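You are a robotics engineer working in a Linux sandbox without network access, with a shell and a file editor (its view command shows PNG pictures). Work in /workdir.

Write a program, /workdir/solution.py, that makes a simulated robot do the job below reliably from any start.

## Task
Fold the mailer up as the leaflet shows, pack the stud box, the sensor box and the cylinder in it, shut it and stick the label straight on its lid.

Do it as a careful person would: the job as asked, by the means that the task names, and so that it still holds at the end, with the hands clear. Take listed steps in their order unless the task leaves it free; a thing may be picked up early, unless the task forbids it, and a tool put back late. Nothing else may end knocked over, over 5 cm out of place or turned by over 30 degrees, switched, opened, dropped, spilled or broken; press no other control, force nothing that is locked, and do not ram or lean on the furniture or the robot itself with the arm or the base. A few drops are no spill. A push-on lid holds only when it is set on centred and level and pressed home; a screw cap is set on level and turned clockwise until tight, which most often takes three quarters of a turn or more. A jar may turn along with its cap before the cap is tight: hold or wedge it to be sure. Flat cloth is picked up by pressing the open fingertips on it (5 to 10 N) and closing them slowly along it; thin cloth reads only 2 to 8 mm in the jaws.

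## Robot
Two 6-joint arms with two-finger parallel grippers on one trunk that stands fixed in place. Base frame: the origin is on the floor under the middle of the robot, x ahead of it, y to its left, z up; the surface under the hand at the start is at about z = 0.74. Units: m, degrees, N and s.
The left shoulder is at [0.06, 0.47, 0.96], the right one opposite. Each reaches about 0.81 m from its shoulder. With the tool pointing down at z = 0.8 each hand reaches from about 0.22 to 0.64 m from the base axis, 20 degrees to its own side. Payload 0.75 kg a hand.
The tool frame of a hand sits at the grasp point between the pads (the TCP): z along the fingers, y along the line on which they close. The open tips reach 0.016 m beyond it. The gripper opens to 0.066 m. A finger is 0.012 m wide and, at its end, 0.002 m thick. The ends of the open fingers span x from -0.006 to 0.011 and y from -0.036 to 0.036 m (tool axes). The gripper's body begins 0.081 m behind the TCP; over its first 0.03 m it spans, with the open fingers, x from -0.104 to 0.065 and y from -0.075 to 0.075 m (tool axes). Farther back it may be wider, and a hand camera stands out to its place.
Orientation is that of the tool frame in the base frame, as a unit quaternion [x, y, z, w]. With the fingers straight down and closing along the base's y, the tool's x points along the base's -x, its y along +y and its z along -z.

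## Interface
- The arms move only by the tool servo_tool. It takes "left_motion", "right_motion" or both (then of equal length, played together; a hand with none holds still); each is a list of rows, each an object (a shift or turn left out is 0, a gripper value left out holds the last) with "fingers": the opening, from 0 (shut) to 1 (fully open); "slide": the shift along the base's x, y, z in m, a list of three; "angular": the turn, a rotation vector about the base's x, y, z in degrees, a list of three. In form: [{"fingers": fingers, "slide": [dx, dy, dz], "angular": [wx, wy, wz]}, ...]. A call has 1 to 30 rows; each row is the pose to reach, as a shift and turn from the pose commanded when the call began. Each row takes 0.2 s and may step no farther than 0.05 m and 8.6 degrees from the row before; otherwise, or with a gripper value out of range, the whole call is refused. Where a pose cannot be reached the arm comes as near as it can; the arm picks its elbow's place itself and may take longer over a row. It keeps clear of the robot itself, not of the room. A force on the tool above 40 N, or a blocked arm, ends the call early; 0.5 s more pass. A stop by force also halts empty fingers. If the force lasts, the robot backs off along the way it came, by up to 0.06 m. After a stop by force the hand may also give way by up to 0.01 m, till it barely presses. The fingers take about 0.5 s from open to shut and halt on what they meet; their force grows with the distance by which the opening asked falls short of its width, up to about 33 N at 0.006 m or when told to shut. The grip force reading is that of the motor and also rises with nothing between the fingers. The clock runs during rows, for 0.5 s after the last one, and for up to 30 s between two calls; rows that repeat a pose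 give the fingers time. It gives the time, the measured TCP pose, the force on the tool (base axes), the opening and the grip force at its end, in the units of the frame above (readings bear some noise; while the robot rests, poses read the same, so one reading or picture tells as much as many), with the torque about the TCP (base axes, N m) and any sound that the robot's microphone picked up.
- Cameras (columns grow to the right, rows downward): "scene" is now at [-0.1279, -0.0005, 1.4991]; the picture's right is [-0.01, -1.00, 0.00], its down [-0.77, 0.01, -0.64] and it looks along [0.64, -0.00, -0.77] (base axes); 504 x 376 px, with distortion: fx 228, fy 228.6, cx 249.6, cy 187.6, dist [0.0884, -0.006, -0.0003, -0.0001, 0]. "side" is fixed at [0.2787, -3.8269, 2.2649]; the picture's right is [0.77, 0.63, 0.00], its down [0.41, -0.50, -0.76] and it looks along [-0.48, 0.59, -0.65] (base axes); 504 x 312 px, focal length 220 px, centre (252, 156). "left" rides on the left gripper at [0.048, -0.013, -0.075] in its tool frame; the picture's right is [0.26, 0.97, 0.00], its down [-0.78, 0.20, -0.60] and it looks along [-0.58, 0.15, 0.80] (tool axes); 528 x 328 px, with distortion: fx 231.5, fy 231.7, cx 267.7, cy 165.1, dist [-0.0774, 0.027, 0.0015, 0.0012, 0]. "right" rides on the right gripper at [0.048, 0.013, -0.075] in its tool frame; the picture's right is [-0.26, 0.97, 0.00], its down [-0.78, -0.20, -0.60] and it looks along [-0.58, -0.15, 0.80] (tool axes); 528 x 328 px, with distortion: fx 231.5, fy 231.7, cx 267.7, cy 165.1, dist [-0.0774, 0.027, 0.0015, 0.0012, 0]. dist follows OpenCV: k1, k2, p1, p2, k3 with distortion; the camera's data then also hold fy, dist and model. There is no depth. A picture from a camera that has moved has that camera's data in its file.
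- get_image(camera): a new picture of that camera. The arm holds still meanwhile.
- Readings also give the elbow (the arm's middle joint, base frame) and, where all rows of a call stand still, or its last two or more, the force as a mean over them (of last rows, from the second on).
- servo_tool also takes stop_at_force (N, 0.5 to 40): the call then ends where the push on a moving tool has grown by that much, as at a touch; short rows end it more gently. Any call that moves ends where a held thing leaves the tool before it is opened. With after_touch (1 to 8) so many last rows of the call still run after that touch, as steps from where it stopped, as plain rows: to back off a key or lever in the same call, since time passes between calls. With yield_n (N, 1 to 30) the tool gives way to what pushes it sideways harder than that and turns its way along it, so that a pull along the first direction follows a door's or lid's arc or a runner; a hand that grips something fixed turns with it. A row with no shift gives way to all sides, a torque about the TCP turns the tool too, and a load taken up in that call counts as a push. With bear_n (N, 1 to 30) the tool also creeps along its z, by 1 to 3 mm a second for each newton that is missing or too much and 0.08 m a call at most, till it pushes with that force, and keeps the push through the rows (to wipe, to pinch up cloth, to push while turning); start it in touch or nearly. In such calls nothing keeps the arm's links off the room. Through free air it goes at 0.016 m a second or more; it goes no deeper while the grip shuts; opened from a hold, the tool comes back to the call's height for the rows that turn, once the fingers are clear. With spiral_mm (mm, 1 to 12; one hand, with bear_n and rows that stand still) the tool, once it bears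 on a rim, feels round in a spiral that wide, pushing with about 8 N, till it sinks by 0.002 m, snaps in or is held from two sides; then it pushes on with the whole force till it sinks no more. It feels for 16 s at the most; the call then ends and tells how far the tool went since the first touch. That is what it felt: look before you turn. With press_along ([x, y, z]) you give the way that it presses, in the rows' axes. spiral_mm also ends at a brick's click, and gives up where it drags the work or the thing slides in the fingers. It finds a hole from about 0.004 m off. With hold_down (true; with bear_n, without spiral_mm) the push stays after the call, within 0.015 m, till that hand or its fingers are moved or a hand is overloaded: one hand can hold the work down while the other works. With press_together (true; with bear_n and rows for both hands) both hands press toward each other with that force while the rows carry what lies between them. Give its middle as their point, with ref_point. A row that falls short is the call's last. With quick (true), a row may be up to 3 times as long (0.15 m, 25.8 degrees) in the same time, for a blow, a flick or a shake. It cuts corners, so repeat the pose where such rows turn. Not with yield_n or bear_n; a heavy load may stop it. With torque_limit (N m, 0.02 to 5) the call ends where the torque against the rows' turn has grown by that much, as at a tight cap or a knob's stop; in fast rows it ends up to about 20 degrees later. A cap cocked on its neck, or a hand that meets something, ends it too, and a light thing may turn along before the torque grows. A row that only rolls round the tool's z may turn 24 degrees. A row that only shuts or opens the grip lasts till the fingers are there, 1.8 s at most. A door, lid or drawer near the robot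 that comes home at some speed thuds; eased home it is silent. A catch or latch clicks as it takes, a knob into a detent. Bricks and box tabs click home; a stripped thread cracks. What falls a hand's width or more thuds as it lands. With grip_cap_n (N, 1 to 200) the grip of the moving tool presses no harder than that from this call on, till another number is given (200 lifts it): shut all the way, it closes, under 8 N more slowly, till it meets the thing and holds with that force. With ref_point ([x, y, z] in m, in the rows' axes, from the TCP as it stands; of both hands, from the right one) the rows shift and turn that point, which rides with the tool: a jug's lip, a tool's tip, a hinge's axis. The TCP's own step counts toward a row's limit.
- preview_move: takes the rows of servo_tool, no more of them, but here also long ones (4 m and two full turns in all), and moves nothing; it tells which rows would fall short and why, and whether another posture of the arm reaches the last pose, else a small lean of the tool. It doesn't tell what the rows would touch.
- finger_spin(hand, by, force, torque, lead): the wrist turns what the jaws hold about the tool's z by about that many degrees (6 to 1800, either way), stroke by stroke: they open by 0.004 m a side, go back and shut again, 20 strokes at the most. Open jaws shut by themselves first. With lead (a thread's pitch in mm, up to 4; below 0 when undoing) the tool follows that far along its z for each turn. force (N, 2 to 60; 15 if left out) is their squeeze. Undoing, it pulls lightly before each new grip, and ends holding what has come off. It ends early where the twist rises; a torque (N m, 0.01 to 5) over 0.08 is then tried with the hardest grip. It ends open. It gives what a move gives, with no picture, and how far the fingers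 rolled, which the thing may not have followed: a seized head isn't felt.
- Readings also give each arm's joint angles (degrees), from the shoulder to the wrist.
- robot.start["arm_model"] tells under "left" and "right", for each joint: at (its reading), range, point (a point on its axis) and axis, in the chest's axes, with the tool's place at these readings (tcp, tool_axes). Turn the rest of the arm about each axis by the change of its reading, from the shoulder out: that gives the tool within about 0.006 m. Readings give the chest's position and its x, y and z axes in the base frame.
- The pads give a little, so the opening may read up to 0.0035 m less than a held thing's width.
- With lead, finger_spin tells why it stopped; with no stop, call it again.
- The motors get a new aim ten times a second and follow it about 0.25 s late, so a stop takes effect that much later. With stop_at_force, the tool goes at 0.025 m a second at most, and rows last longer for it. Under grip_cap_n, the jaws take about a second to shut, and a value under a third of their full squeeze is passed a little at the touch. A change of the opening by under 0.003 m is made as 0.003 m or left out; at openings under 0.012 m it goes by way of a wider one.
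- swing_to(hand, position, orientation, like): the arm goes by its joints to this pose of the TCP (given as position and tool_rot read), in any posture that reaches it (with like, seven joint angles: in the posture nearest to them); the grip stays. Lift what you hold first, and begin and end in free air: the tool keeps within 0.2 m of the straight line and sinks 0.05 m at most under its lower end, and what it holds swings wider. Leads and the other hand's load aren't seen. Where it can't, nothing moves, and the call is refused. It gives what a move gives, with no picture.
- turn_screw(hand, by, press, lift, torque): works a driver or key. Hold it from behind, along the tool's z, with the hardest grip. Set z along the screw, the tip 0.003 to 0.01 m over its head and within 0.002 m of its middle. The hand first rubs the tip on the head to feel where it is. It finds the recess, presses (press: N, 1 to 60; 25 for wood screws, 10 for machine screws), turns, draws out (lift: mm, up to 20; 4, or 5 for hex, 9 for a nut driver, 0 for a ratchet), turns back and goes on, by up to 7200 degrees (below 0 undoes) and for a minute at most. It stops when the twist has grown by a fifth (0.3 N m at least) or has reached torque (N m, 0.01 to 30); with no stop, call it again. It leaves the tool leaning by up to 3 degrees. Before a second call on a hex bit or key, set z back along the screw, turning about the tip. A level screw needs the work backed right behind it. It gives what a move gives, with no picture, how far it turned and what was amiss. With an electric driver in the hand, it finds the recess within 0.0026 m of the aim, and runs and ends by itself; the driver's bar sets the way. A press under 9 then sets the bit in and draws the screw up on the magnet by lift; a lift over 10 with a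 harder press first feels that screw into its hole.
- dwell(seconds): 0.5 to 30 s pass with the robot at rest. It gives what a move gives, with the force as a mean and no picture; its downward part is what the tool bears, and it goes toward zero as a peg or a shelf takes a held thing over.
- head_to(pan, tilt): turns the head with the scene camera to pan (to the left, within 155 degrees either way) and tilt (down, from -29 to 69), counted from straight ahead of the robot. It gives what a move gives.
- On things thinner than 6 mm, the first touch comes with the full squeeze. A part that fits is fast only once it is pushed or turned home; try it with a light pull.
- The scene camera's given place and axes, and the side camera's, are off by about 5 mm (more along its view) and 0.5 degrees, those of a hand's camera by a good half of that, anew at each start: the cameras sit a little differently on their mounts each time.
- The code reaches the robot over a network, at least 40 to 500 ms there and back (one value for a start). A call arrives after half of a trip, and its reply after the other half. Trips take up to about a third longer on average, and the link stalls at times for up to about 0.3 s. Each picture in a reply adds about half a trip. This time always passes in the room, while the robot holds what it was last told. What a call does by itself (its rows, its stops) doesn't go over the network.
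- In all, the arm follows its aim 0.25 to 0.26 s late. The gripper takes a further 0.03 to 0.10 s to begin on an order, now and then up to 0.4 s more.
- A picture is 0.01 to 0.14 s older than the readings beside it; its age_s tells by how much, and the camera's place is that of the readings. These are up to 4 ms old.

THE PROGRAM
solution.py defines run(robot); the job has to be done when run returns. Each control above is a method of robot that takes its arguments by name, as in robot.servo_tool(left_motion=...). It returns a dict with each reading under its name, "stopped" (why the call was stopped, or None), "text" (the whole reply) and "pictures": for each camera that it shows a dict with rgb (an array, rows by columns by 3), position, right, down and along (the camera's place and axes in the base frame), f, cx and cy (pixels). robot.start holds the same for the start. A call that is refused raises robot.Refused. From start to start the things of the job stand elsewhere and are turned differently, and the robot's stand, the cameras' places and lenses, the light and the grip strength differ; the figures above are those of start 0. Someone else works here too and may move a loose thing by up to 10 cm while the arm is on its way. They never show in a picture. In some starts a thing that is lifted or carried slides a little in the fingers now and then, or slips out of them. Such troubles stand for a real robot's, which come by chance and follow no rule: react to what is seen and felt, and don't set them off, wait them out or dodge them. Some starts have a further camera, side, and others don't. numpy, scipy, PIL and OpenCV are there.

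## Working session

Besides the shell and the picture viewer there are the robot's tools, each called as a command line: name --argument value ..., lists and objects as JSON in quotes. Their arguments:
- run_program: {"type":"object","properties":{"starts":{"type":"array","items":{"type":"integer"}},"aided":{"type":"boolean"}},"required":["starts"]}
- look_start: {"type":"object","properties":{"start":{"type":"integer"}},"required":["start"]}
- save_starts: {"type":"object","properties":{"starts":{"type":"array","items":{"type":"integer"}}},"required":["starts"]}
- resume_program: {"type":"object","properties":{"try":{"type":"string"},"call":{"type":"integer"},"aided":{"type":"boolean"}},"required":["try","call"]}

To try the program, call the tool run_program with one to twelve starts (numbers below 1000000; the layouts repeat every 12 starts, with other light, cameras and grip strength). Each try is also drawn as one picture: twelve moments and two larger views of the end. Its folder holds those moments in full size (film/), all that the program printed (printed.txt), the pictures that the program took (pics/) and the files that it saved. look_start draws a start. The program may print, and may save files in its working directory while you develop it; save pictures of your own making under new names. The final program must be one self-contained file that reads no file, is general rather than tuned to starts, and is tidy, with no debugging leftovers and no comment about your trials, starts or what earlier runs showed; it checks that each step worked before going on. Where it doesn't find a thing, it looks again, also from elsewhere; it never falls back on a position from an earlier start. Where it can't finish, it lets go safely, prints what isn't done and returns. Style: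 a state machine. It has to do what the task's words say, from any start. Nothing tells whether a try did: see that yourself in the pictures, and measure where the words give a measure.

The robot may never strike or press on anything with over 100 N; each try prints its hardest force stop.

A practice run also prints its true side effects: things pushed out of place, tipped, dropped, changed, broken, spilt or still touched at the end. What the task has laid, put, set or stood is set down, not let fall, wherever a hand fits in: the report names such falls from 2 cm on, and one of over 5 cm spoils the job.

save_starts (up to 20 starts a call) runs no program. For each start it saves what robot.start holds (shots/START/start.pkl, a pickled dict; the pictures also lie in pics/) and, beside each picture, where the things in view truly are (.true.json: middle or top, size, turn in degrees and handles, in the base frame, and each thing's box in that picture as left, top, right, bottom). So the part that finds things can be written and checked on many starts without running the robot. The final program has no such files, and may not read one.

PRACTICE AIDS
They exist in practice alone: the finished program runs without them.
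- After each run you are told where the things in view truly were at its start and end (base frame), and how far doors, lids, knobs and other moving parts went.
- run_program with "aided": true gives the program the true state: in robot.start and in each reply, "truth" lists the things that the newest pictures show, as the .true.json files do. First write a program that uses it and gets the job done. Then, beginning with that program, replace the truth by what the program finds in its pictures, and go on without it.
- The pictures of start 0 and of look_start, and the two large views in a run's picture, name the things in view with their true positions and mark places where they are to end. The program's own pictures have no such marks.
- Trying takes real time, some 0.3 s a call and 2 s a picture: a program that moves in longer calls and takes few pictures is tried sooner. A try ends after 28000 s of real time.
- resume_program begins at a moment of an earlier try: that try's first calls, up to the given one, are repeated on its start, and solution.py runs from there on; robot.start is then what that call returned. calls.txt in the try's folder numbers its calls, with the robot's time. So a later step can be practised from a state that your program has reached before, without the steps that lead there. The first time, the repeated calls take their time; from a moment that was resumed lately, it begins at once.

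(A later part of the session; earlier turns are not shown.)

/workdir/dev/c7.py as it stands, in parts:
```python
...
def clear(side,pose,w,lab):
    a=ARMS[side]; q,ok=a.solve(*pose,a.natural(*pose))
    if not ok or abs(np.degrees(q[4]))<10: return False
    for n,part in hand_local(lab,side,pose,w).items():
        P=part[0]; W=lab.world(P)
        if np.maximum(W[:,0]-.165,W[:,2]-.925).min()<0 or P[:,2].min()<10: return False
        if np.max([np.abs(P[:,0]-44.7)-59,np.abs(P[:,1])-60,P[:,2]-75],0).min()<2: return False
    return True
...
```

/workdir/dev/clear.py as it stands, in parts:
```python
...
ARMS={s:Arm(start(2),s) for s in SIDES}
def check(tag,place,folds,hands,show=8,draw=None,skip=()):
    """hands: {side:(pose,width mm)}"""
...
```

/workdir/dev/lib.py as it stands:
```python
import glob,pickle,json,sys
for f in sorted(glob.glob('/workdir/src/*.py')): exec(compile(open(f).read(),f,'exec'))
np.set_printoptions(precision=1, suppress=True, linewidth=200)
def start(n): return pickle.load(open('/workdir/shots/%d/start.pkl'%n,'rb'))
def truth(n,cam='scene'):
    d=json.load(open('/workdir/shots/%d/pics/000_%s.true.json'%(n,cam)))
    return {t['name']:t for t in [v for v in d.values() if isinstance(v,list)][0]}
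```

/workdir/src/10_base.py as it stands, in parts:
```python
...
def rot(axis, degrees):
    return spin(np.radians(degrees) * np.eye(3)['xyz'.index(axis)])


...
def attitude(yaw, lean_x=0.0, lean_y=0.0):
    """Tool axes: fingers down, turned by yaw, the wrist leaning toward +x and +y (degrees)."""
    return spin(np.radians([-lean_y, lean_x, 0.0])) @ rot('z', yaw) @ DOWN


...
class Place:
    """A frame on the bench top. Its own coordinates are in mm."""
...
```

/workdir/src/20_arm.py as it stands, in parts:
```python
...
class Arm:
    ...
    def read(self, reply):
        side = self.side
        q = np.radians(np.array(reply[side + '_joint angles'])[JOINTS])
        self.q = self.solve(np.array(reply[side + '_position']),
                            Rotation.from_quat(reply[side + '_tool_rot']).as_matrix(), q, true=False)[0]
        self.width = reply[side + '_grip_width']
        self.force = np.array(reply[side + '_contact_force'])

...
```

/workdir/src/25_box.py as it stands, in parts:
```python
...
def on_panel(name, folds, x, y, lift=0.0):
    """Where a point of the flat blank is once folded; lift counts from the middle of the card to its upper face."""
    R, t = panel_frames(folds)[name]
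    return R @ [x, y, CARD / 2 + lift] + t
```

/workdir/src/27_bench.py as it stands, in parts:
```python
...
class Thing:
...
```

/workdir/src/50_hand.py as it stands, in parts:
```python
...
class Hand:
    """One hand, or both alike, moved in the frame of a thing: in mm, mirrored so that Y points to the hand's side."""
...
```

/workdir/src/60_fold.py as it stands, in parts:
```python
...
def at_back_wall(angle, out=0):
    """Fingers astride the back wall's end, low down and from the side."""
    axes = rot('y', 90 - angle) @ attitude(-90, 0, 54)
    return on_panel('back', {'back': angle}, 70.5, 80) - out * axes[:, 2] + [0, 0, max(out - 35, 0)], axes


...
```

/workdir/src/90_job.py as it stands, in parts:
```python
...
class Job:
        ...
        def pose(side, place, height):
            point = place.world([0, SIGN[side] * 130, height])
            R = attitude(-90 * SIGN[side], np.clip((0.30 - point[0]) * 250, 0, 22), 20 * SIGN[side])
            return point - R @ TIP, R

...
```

```bash
cd /workdir; sed -n 1,87p dev/clear.py | cut -c1-220
```

```text
exec(open('/workdir/dev/lib.py').read())
def hand_parts(side,w):
    """convex parts as vertex lists, tool mm"""
    def bx(x,y,z): return np.array([[a,b,c] for a in x for b in y for c in z],float)
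    P={}
    for s,n in((1,'f+'),(-1,'f-')):
        def sec(z,x,t): return [[a,s*(w/2+b),z] for a in x for b in(0,t)]
        P[n+'tip']=np.array(sec(16,(-1.8,8.4),1.5)+sec(0,(-7.5,11),7.5))
        P[n]=np.array(sec(0,(-7.5,11),7.5)+sec(-20,(-16,16),15)+sec(-50,(-30,27),27)+sec(-77,(-30,20),27))
    cy=-13*SIGN[side]
    P['rail']=bx((-30,20),(-75,75),(-77,-102)); P['cam']=bx((20,64),(cy-17,cy+17),(-72,-100))
    P['d405']=bx((-30,-110),(-25,25),(-95,-140)); P['body']=bx((-30,30),(-32,32),(-102,-215))
    return P
from scipy.spatial import ConvexHull
_c={}
def hand_geo(side,w):
    k=(side,round(w))
    if k not in _c:
        G={}
        for n,V in hand_parts(side,w).items():
            h=ConvexHull(V); E={tuple(sorted((s[i],s[(i+1)%3]))) for s in h.simplices for i in range(3)}
            pts=np.vstack([np.linspace(V[a],V[b],int(np.linalg.norm(V[a]-V[b])/5)+2) for a,b in E])
            G[n]=(pts,h.equations,[(V[a],V[b]) for a,b in E])
        _c[k]=G
    return _c[k]
def hand_local(place,side,pose,w):
    p,R=pose; t=place.local(p); R=place.R.T@R
    return {n:(pts@R.T+t,np.c_[eq[:,:3]@R.T,eq[:,3]-(eq[:,:3]@R.T)@t],[(R@a+t,R@b+t) for a,b in E]) for n,(pts,eq,E) in hand_geo(side,w).items()}
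def box_local(folds):
    G={}
    for n,(R,t) in panel_frames(folds).items():
        o=np.array(PANELS[n][3],float); V=np.vstack([np.c_[o,o[:,0]*0+z] for z in(0,3)])@R.T+t; m=(V[:len(o)]+V[len(o):])/2
        E=list(zip(m,np.roll(m,1,0)))
        G[n]=(np.vstack([np.linspace(a,b,int(np.linalg.norm(a-b)/4)+2) for a,b in E]),ConvexHull(V).equations,E)
    return G
def gap(a,b):
    f=lambda p,eq:(p@eq[:,:3].T+eq[:,3]).max(1).min()
    return min(f(a[0],b[1]),f(b[0],a[1]))
ARMS={s:Arm(start(2),s) for s in SIDES}
def check(tag,place,folds,hands,show=8,draw=None,skip=()):
    """hands: {side:(pose,width mm)}"""
    B=box_local(folds); G={s:hand_local(place,s,p,w) for s,(p,w) in hands.items()}; out=[]
    for s,g in G.items():
        a=ARMS[s]; q,ok=a.solve(*hands[s][0],a.natural(*hands[s][0]))
        out.append('%s%s q=%s'%(s[0].upper(),'' if ok else ' UNREACH',np.round(np.degrees(q)).astype(int).tolist()))
        for n,part in g.items():
            W=place.world(part[0]); d=np.maximum(W[:,0]-.14,W[:,2]-.9).min()*1000
            if d<25: out.append('%s/DECK %.0f'%(n,d))
            if 'tip' not in n and part[0][:,2].min()<22 and n[0]!='f' or part[0][:,2].min()<-1: out.append('%s/table %.0f'%(n,part[0][:,2].min()))
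            for m,pan in B.items():
                d=gap(part,pan)
                if d<show and not (n[0]=='f' and any((s[0]+':'+m).startswith(k) for k in skip)): out.append('%s/%s %.0f'%(n,m.replace('left ','L').replace('right ','R'),d))
    if len(G)==2:
        d=min((gap(a,b),n,m) for n,a in G['left'].items() for m,b in G['right'].items()); out.append('HANDS %.0f %s-%s'%d)
    print(tag,'|',', '.join(out))
    if draw is not None:
        im=np.full((330,1260,3),255,np.uint8)
        for k,(f,o) in enumerate(((lambda p:(-p[1],-p[0]),(240,190)),(lambda p:(-p[1],-p[2]),(700,310)),(lambda p:(p[0],-p[2]),(1080,310)))):
            for g,c in [(B,(0,110,190))]+[(g,(200,0,0) if s=='left' else (0,150,0)) for s,g in G.items()]:
                for part in g.values():
                    for a,b in part[2]: cv2.line(im,tuple((np.array(f(a))*.8+o).astype(int)),tuple((np.array(f(b))*.8+o).astype(int)),c,1)
        cv2.putText(im,tag,(5,15),0,.5,(0,0,0)); draw.append(im)
def margin(place,folds,hands,skip=()):
    """smallest clearance (mm) and what it is"""
    B=box_local(folds); G={s:hand_local(place,s,p,w) for s,(p,w) in hands.items()}; out=[]
    for s,g in G.items():
        a=ARMS[s]; q,ok=a.solve(*hands[s][0],a.natural(*hands[s][0])); d=np.degrees(q)
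        if not ok: return (-50,s+' unreach')
        out+=[(abs(d[4])-5,s+' pitch'),(d[2]-20,s+' elbow'),((172-abs(d[5]))*2,s+' roll')]
        for n,part in g.items():
            W=place.world(part[0]); out.append((np.maximum(W[:,0]-.155,W[:,2]-.92).min()*1000,s+n+'/deck'))
            if n[0]!='f': out.append((part[0][:,2].min()-15,s+n+'/table'))
            lo,hi=part[0].min(0)-30,part[0].max(0)+30
            for m,pan in B.items():
                if n[0]=='f' and any((s[0]+':'+m).startswith(k) for k in skip): continue
                if (pan[0].min(0)<hi).all() and (pan[0].max(0)>lo).all(): out.append((gap(part,pan),s+n+'/'+m))
    if len(G)==2:
        for n,a in G['left'].items():
            for m,b in G['right'].items():
                if (a[0].min(0)-45<b[0].max(0)).all() and (a[0].max(0)+45>b[0].min(0)).all(): out.append((gap(a,b)-8,'HANDS '+n+'-'+m))
    return min(out)
def search(f,x0,step,n=150,seed=0):
    rng=np.random.default_rng(seed); x=np.array(x0,float); best=f(x)
    for i in range(n):
        y=np.round(x+rng.normal(size=len(x))*step*(rng.random(len(x))<.5)*(1 if i<n/2 else .5)); v=f(y)
        if v[0]>best[0]: x,best=y,v
    return x,best
```

```bash
cd /workdir; cat > /tmp/q4.py <<'EOF'
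exec(open('/workdir/dev/clear.py').read())
P=Place(.41,.06,0); h=Hand({'right':ARMS['right']},None,Thing(P),'right')
def entry(angle,ear,out,lean=54,rise=1):
    axes = rot('y', 90 - angle) @ attitude(-90, 0, lean)
    return on_panel('back', {'back': angle}, 70.5, 80, np.tan(np.radians(ear))*np.interp(out,[0,25],[0,26])) - out * axes[:, 2] + [0, 0, rise*max(out - 35, 0)], axes
for back,lid,ear in((74,-48,-19),(68,-45,-8),(76,-51,-19)):
    F={'back':back,'lid':lid,'right back ear':ear,'front':80,'right front ear':-25}
    for out in(70,55,35,15,0): check('old %d'%out,P,F,{'right':(h.pose(*at_back_wall(back+2,out)),34)},show=10)
    for out in(70,55,35,15,0): check('new %d'%out,P,F,{'right':(h.pose(*entry(back,ear,out)),40)},show=10)
EOF
python3 /tmp/q4.py | sed 's/R q=\[[^]]*\],//' | cut -c1-200
```

```text
old 70 | R q=[26, 46, 80, 67, 59, -96]
old 55 |  f-tip/Rback ear 4, f-tip/Rwing 3, f-/Rwing 3
old 35 |  f-tip/Rback ear 3, f-/Rback ear -2, f-/Rwing -2
old 15 |  f-tip/Rback ear 9, f-/Rback ear -2, f-/Rwing -7, rail/Rwing 5
old 0 |  f-/Rback ear -2, f-/Rwing -8, rail/Rwing -4, cam/table 17
new 70 |  f-tip/Rwing 5, f-/Rwing 9
new 55 |  f-tip/Rback ear 10, f-tip/Rwing 0, f-/Rwing -1
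new 35 |  f-/Rback ear 8, f-/Rwing -1
new 15 |  f-/Rback ear 6, f-/Rwing -4, rail/Rwing 6
new 0 |  f-/Rback ear 1, f-/Rwing -5, rail/Rwing -3, cam/table 16
old 70 | R q=[25, 49, 74, 65, 64, -89]
old 55 |  f-tip/Rback ear 4, f-tip/Rwing 4, f-/Rwing 4
old 35 |  f-tip/Rback ear 10, f-/Rback ear 6, f-/Rwing -1
old 15 |  f-/Rback ear 6, f-/Rwing -6, rail/Rwing 5
old 0 |  f-/Rback ear 6, f-/Rwing -7, rail/Rwing -2, cam/table 16
new 70 |  f-tip/Rwing 8
new 55 |  f-tip/Rback ear 9, f-tip/Rwing 1, f-/Rwing 0
new 35 |  f-/Rwing -0
new 15 |  f-/Rwing -4, rail/Rwing 6
new 0 |  f-/Rwing -4, rail/Rwing -2, cam/table 15
old 70 | R q=[26, 45, 82, 67, 57, -99]
old 55 |  f-tip/Rback ear 4, f-tip/Rwing 3, f-/Rwing 4
old 35 |  f-tip/Rback ear 3, f-/Rback ear -2, f-/Rwing -2
old 15 |  f-tip/Rback ear 9, f-/Rback ear -2, f-/Rwing -8, rail/Rwing 5
old 0 |  f-/Rback ear -2, f-/Rwing -9, rail/Rwing -4, cam/table 17
new 70 |  f-tip/Rwing 5, f-/Rwing 9
new 55 |  f-tip/Rback ear 10, f-tip/Rwing -0, f-/Rwing -2
new 35 |  f-/Rback ear 8, f-/Rwing -2
new 15 |  f-/Rback ear 6, f-/Rwing -6, rail/Rwing 6
new 0 |  f-/Rback ear 1, f-/Rwing -7, rail/Rwing -3, cam/table 17
```

```bash
cd /workdir && ls && wc -l src/*.py dev/*.py
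```

```text
build.sh
dev
mont.py
old
pics
runs
shots
solution.py
src
start0
    84 src/10_base.py
   270 src/20_arm.py
    48 src/25_box.py
   110 src/27_bench.py
   239 src/30_view.py
     9 src/40_survey.py
   123 src/50_hand.py
   209 src/60_fold.py
    43 src/65_pack.py
    82 src/70_shut.py
    45 src/75_label.py
   408 src/90_job.py
     3 dev/a0.py
     2 dev/a1.py
    23 dev/a2.py
     9 dev/c1.py
    14 dev/c2.py
    11 dev/c3.py
    10 dev/c4.py
    10 dev/c5.py
    11 dev/c6.py
    19 dev/c7.py
    23 dev/c8.py
    87 dev/clear.py
    61 dev/dry.py
    19 dev/e1.py
    10 dev/e10.py
    24 dev/e11.py
    29 dev/e12.py
     9 dev/e13.py
    16 dev/e14.py
    18 dev/e15.py
    13 dev/e16.py
     6 dev/e17.py
     9 dev/e18.py
    11 dev/e19.py
    33 dev/e2.py
    10 dev/e20.py
     7 dev/e21.py
    16 dev/e22.py
    15 dev/e23.py
    10 dev/e24.py
    11 dev/e25.py
    11 dev/e26.py
    14 dev/e27.py
    15 dev/e28.py
    38 dev/e3.py
    32 dev/e4.py
    24 dev/e5.py
    20 dev/e6.py
    15 dev/e7.py
    19 dev/e8.py
    22 dev/e9.py
    47 dev/flat.py
   149 dev/harness.py
    41 dev/kin.py
     7 dev/lib.py
     6 dev/sub.py
    19 dev/t1.py
    15 dev/t2.py
    12 dev/top.py
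  2725 total
```

```bash
cd /workdir && cat src/00*.py src/10_base.py src/20_arm.py
```

```text
import itertools
import re

import numpy as np
import cv2
from scipy.ndimage import map_coordinates
from scipy.optimize import least_squares
from scipy.spatial.transform import Rotation

SIDES = ('left', 'right')
SIGN = {'left': 1, 'right': -1}
MM = 0.001
TABLE = 0.74                                  # height of the bench top
DOWN = np.diag([-1.0, 1.0, -1.0])             # tool axes with the fingers straight down
TIP = np.array([3.3, 0.0, 16.0]) * MM         # middle of the fingertips in the tool frame
FULL_OPENING = 0.066


class Trouble(Exception):
    """A step that cannot be finished."""


def rot(axis, degrees):
    return spin(np.radians(degrees) * np.eye(3)['xyz'.index(axis)])


def spin(vector):
    return cv2.Rodrigues(np.asarray(vector, float))[0]


def unspin(matrix):
    return Rotation.from_matrix(matrix).as_rotvec()


def unit(v):
    v = np.asarray(v, float)
    return v / (np.linalg.norm(v, axis=-1, keepdims=True) + 1e-12)


def wrap(degrees, period=360):
    return (degrees + period / 2) % period - period / 2


def attitude(yaw, lean_x=0.0, lean_y=0.0):
    """Tool axes: fingers down, turned by yaw, the wrist leaning toward +x and +y (degrees)."""
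    return spin(np.radians([-lean_y, lean_x, 0.0])) @ rot('z', yaw) @ DOWN


def pointing(along, camera_side):
    """Tool axes with the fingers along one direction and the hand camera toward another."""
    z = unit(along)
    y = unit(np.cross(z, camera_side))
    return np.array([np.cross(y, z), y, z]).T


def polar(centre, outward, radius, degrees):
    """A point on an upright circle; the angle counts upward from the level direction outward."""
    a = np.radians(degrees)
    return np.asarray(centre, float) + radius * (np.cos(a) * np.r_[outward, 0] + [0, 0, np.sin(a)])


class Place:
    """A frame on the bench top. Its own coordinates are in mm."""

    def __init__(self, x, y, angle):
        self.x, self.y, self.angle = x, y, angle
        self.origin, self.R = np.array([x, y, TABLE]), rot('z', angle)

    def world(self, local):
        return np.asarray(local, float) * MM @ self.R.T + self.origin

    def local(self, world):
        return (np.asarray(world) - self.origin) @ self.R / MM

    def pose(self, point, axes, at=TIP):
        """The TCP pose that puts the tool's point `at` on a local point, with local tool axes."""
        R = self.R @ axes
        return self.world(point) - R @ at, R

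    def shifted(self, dx, dy, turn):
        return Place(self.x + dx, self.y + dy, self.angle + turn)

    def __repr__(self):
        return '(%.4f, %.4f, %.1f)' % (self.x, self.y, self.angle)


# ---------------------------------------------------------------- arms

CAMERA_AT = {'left': np.array([48.0, -13.0, -75.0]) * MM, 'right': np.array([48.0, 13.0, -75.0]) * MM}
CAMERA_AXES = {'left': Rotation.from_matrix([[0.2555, -0.7753, -0.5776], [0.9668, 0.2052, 0.1521],
                                             [0.0, -0.5973, 0.802]]).as_matrix()}
CAMERA_AXES['right'] = np.diag([1, -1, 1]) @ CAMERA_AXES['left'] @ np.diag([-1, 1, 1])
JOINTS = [0, 1, 3, 4, 5, 6]
# Joint behaviour in radians; the terms "per lever" scale with the hand's lever arm about the joint.
STICTION = np.radians([0.18, 0.40, 0.42, 0.17, 0.25, 0.20])
STICTION_PER_LEVER = np.radians([0, 1.4, 0, 0, 0, 0])
SAG_PER_LEVER = np.radians([0, 2.9, 1.1, 1.0, 1.0, 0])
FLEX_PER_LEVER = np.radians([0, 0.2, 1.7, 1.0, 0, 0])
STIFFNESS = np.array([134.0, 300.0, 400.0, 53.0, 110.0, 15.0])     # N m per radian
REVERSAL = np.radians([0.06, 0.08, 0.10, 0.15, 0.15, 0.2])


def hand_spheres(side, opening):
    """Spheres (x, y, z, radius in the tool frame) that cover a hand."""
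    fingers = [(x, s * (opening / MM / 2 + y), z, r) for s in (1, -1) for x, y, z, r in
               ((3, 1, 11, 5), (2, 4, 0, 9), (0, 8, -20, 15), (-1, 13, -45, 24), (-4, 13, -66, 24))]
    rail = [(x, y, -90, 20) for x in (-17, 7) for y in (-62, -31, 0, 31, 62)]
    rest = [(44, -13 * SIGN[side], -86, 24), (-52, 0, -118, 32), (-88, 0, -118, 32),
            (0, 0, -125, 42), (0, 0, -165, 42), (0, 0, -205, 45)]
    return np.array(fingers + rail + rest) * MM


class Arm:
    """One arm: its kinematics, its calibration and what it was last told."""

    def __init__(self, start, side):
        model = start['arm_model'][side]
        chest = np.array(start['chest position'])
        self.side = side
        self.zero = np.radians(np.array(model['at'])[JOINTS])
        self.limits = np.radians(np.array(model['range'])[JOINTS])
        self.points = np.array(model['point'])[JOINTS] + chest
        self.axes = unit(np.array(model['axis'])[JOINTS])
        self.tcp = np.array(model['tcp']) + chest
        self.tool = Rotation.from_matrix(np.array(model['tool_axes']).T).as_matrix()
        self.cal = np.zeros(15)               # joint offsets, camera shift, camera turn, base shift
        self.read(start)
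        self.goal = self.q.copy()             # motor angles that are wanted
        self.slack = np.zeros(6)              # -1..1: the side on which each joint's friction is taken up
        self.load = np.zeros(3)               # the force that the fingertips are to bear on the work
        self.cargo = np.zeros((0, 4))         # spheres that cover what the hand holds
        self.sent = self.aim(self.goal)

    def read(self, reply):
        side = self.side
        q = np.radians(np.array(reply[side + '_joint angles'])[JOINTS])
        self.q = self.solve(np.array(reply[side + '_position']),
                            Rotation.from_quat(reply[side + '_tool_rot']).as_matrix(), q, true=False)[0]
        self.width = reply[side + '_grip_width']
        self.force = np.array(reply[side + '_contact_force'])

    def chain(self, q):
        """TCP position, tool axes and Jacobian of the ideal arm."""
        R, t, axes, points = np.eye(3), np.zeros(3), [], []
        for axis, point, turn in zip(self.axes, self.points, q - self.zero):
            axes.append(R @ axis)
            points.append(R @ point + t)
            step = spin(axis * turn)
            t = t + R @ (point - step @ point)
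            R = R @ step
        p, axes = R @ self.tcp + t, np.array(axes)
        return p, R @ self.tool, np.vstack([np.cross(axes, p - np.array(points)).T, axes.T])

    def levers(self, q):
        _, R, J = self.chain(q)
        return -(J[:3] + np.cross(J[3:].T, -0.12 * R[:, 2]).T)[2]

    def pose(self, q=None, cal=None):
        """The true TCP pose at given motor angles (by default, where the arm is)."""
        q = self.q if q is None else q
        cal = self.cal if cal is None else cal
        p, R, _ = self.chain(q + cal[:6] - FLEX_PER_LEVER * self.levers(q))
        return p + cal[12:15], R

    def camera(self, q=None, cal=None):
        cal = self.cal if cal is None else cal
        p, R = self.pose(q, cal)
        return p + R @ (CAMERA_AT[self.side] + cal[6:9]), R @ CAMERA_AXES[self.side] @ spin(cal[9:12])

    def tip(self, at=TIP):
        p, R = self.pose()
        return p + R @ at

    def solve(self, p, R, q, true=True):
        """Motor angles for a pose, and whether the arm can take them."""
        if true:
            p, q = p - self.cal[12:15], q + self.cal[:6]
        for _ in range(40):
            p0, R0, J = self.chain(q)
            error = np.r_[p - p0, unspin(R @ R0.T)]
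            if np.abs(error).max() < 1e-5:
                break
            step = np.linalg.solve(J.T @ J + 1e-6 * np.eye(6), J.T @ error)
            q = q + step * min(1.0, 0.3 / np.abs(step).max())
        if true:
            q = q - self.cal[:6] + FLEX_PER_LEVER * self.levers(q - self.cal[:6])
        inside = np.all(q > self.limits[:, 0] + 0.05) and np.all(q < self.limits[:, 1] - 0.05)
        return q, bool(np.abs(error).max() < 1e-3 and inside and q[2] > np.radians(22))

    def natural(self, p, R):
        """A first guess of the motor angles for a pose: elbow up, forearm rolled as little as it can be."""
        wrist = p - 0.2 * R[:, 2] - self.points[1]
        heading = np.arctan2(wrist[1], wrist[0])
        q = np.array([heading * np.sign(self.axes[0][2]), 0.3, 1.7, 0.0, 0.0, 0.0])
        for _ in range(8):
            at, axes, J = self.chain(q)
            J = J[:3, :3] + np.cross(J[3:, :3].T, -0.2 * axes[:, 2]).T
            q[:3] += np.clip(np.linalg.lstsq(J, wrist + self.points[1] - at + 0.2 * axes[:, 2], rcond=1e-3)[0], -0.4, 0.4)
        _, axes, J = self.chain(q)
        along, across = J[3:, 3], J[3:, 4]
        forward = along * np.sign(along @ axes[:, 2])
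        bend = np.cross(forward, R[:, 2])
        q[3] = np.arctan2(np.cross(across, bend) @ along, across @ bend)
        q[4] = np.arctan2(np.linalg.norm(bend), forward @ R[:, 2])
        _, axes, J = self.chain(q)
        q[5] = np.arctan2(np.cross(axes[:, 0], R[:, 0]) @ J[3:, 5], axes[:, 0] @ R[:, 0])
        return q

    def reach(self, p, R):
        """Motor angles for a pose, in the natural posture; None if it is out of reach."""
        q, fine = self.solve(p, R, self.natural(p, R))
        return q if fine else None

    def spheres(self, postures, opening):
        """For each posture the middles of the spheres that cover hand and forearm; and their radii."""
        R, t, joints = np.eye(3)[None], np.zeros((1, 3)), []
        for axis, point, turn in zip(self.axes, self.points, (np.atleast_2d(postures) + self.cal[:6] - self.zero).T):
            joints.append(R @ point + t)
            step = Rotation.from_rotvec(np.outer(turn, axis)).as_matrix()
            t, R = t + np.einsum('nij,nj->ni', R * np.ones_like(step), point - step @ point), R @ step
        hand = np.vstack([hand_spheres(self.side, opening), self.cargo])
        forearm = joints[4][:, None] + np.linspace(0.2, 1, 5)[:, None] * (joints[2] - joints[4])[:, None]
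        middles = (R @ self.tcp + t)[:, None] + hand[:, :3] @ (R @ self.tool).transpose(0, 2, 1)
        return np.concatenate([middles, forearm], 1), np.r_[hand[:, 3], [0.04] * 5]

    def aim(self, q):
        """The pose to command so that the joints come to q against sag, friction and the load."""
        levers = self.levers(q)
        _, R, J = self.chain(q)
        bend = (J[:3] + np.cross(J[3:].T, R @ TIP).T).T @ self.load / STIFFNESS
        friction = self.slack * (STICTION + STICTION_PER_LEVER * np.abs(levers))
        return self.chain(q - SAG_PER_LEVER * levers + friction + bend)[:2]

    def advance(self, q, load):
        """Takes q as the next goal and gives the pose to command for it."""
        self.slack = np.clip(self.slack + (q - self.goal) / REVERSAL, -1, 1)
        self.goal, self.load = q, load
        return self.aim(q)

    def rebase(self):
        """In free air: takes the measured angles as the ones that the present command leads to."""
        self.goal, self.load = self.q.copy(), np.zeros(3)
        self.sent = self.aim(self.q)

    def miss(self):
        """How far the fingertips are from their goal, as a vector."""
        p, R = self.pose(self.goal)
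        return self.tip() - p - R @ TIP


class Hands:
    """Moves both arms along paths of true TCP poses."""

    def __init__(self, robot):
        self.robot = robot
        self.arms = {side: Arm(robot.start, side) for side in SIDES}
        self.reply = robot.start
        self.clicks = 0

    def __getitem__(self, side):
        return self.arms[side]

    def take(self, reply):
        self.reply = reply
        self.clicks += sum(line.count('click') for line in reply['text'].split('\n') if line.startswith('heard'))
        for arm in self.arms.values():
            arm.read(reply)

    def trace(self, paths, speed):
        """Motor angles, one set a row, along straight lines through each hand's poses; and the rows of each leg."""
        plans, counts = {side: [self.arms[side].goal] for side in paths}, []
        last = {side: self.arms[side].pose(self.arms[side].goal) for side in paths}
        for poses in zip(*paths.values()):
            legs = {side: (last[side][0] + last[side][1] @ TIP, p + R @ TIP, unspin(R @ last[side][1].T))
                    for side, (p, R) in zip(paths, poses)}
            counts.append(1 + int(max(max(np.linalg.norm(b - a) / (0.2 * speed), np.degrees(np.linalg.norm(turn)) / 5.5)
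                                      for a, b, turn in legs.values())))
            for side, (a, b, turn) in legs.items():
                for f in np.arange(1, counts[-1] + 1) / counts[-1]:
                    R = spin(turn * f) @ last[side][1]
                    q, fine = self.arms[side].solve(a + (b - a) * f - R @ TIP, R, plans[side][-1])
                    if not fine:
                        raise Trouble('the %s hand cannot reach %s' % (side, np.round(b, 3)))
                    plans[side].append(q)
            last = dict(zip(paths, poses))
        return {side: plan[1:] for side, plan in plans.items()}, counts

    def play(self, plans, fingers=None, loads=None, **options):
        """Moves through motor angles. For each hand, fingers and loads give a value, or values in turn."""
        fingers, loads = fingers or {}, loads or {}
        count = max(map(len, plans.values()))
        aims = [{} for _ in range(count)]
        for side, plan in plans.items():
            arm = self.arms[side]
            marks = np.vstack([arm.load, loads.get(side, arm.load)])
            widths = np.atleast_1d(fingers.get(side, np.nan))
            for i, aim in enumerate(aims):
                force = np.array([np.interp((i + 1) / count, np.linspace(0, 1, len(marks)), m) for m in marks.T])
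                aim[side] = (*arm.advance(plan[-(-(i + 1) * len(plan) // count) - 1], force), widths[min(i, len(widths) - 1)])
        aims.append(aims[-1])
        while aims:
            aims = aims[self.send(aims, **options):]

    def send(self, aims, carrying=False, stride=0.045, **options):
        """Sends as many aims (pose and opening, by hand) as fit into one call. Gives the number that are done."""
        first = last = {side: self.arms[side].sent for side in aims[0]}
        call, source = {side + '_motion': [] for side in first}, []
        for i, aim in enumerate(aims):
            ways = {s: (aim[s][0] - last[s][0], unspin(aim[s][1] @ last[s][1].T)) for s in aim}
            parts = 1 + min(29, int(max(max(np.linalg.norm(shift) / stride, np.linalg.norm(turn) / 0.14)
                                        for shift, turn in ways.values())))
            if len(source) + parts > 30:
                break
            for side, (shift, turn) in ways.items():
                for f in np.arange(1, parts + 1) / parts:
                    row = {'slide': (last[side][0] + f * shift - first[side][0]).tolist(),
                           'angular': np.degrees(unspin(spin(f * turn) @ last[side][1] @ first[side][1].T)).tolist()}
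                    if np.isfinite(aim[side][2]):
                        row['fingers'] = float(np.clip(aim[side][2] / FULL_OPENING, 0, 1))
                    call[side + '_motion'].append(row)
                self.arms[side].sent = aim[side][:2]
            source, last = source + [i] * parts, aim
        self.take(self.robot.servo_tool(**call, **options))
        stopped = self.reply['stopped'] or 'out of reach' * ('approached as far' in self.reply['text'])
        if not stopped:
            return source[-1] + 1
        goals = {side: self.arms[side].goal for side in first}
        for side in first:
            self.arms[side].slack[:] = 0
            self.arms[side].rebase()
        row = re.search(r'row (\d+)', stopped)
        if 'left the tool' in stopped and row and not carrying:
            for side in first:
                self.arms[side].goal = goals[side]
            return min(source[min(int(row[1]), len(source)) - 1], len(aims) - 1)
        raise Trouble('a move was cut short (%s)' % stopped)

    def settle(self, sides, within=1.2 * MM, tries=3):
        """In free air: corrects the arms till their fingertips are on their goals."""
        goals = {side: self.arms[side].goal for side in sides}
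        for attempt in range(tries + 1):
            off = {side: [goals[side]] for side in sides if np.linalg.norm(self.arms[side].miss()) > within}
            for side in sides:
                self.arms[side].rebase()
            if not off or attempt == tries:
                break
            self.play(off)

    def dwell(self, seconds):
        self.take(self.robot.dwell(seconds=seconds))

    def shoot(self, camera):
        picture = self.robot.get_image(camera=camera)['pictures'][camera]
        return View(picture, self.arms.get(camera))cat: 'src/00*.py': No such file or directory
```

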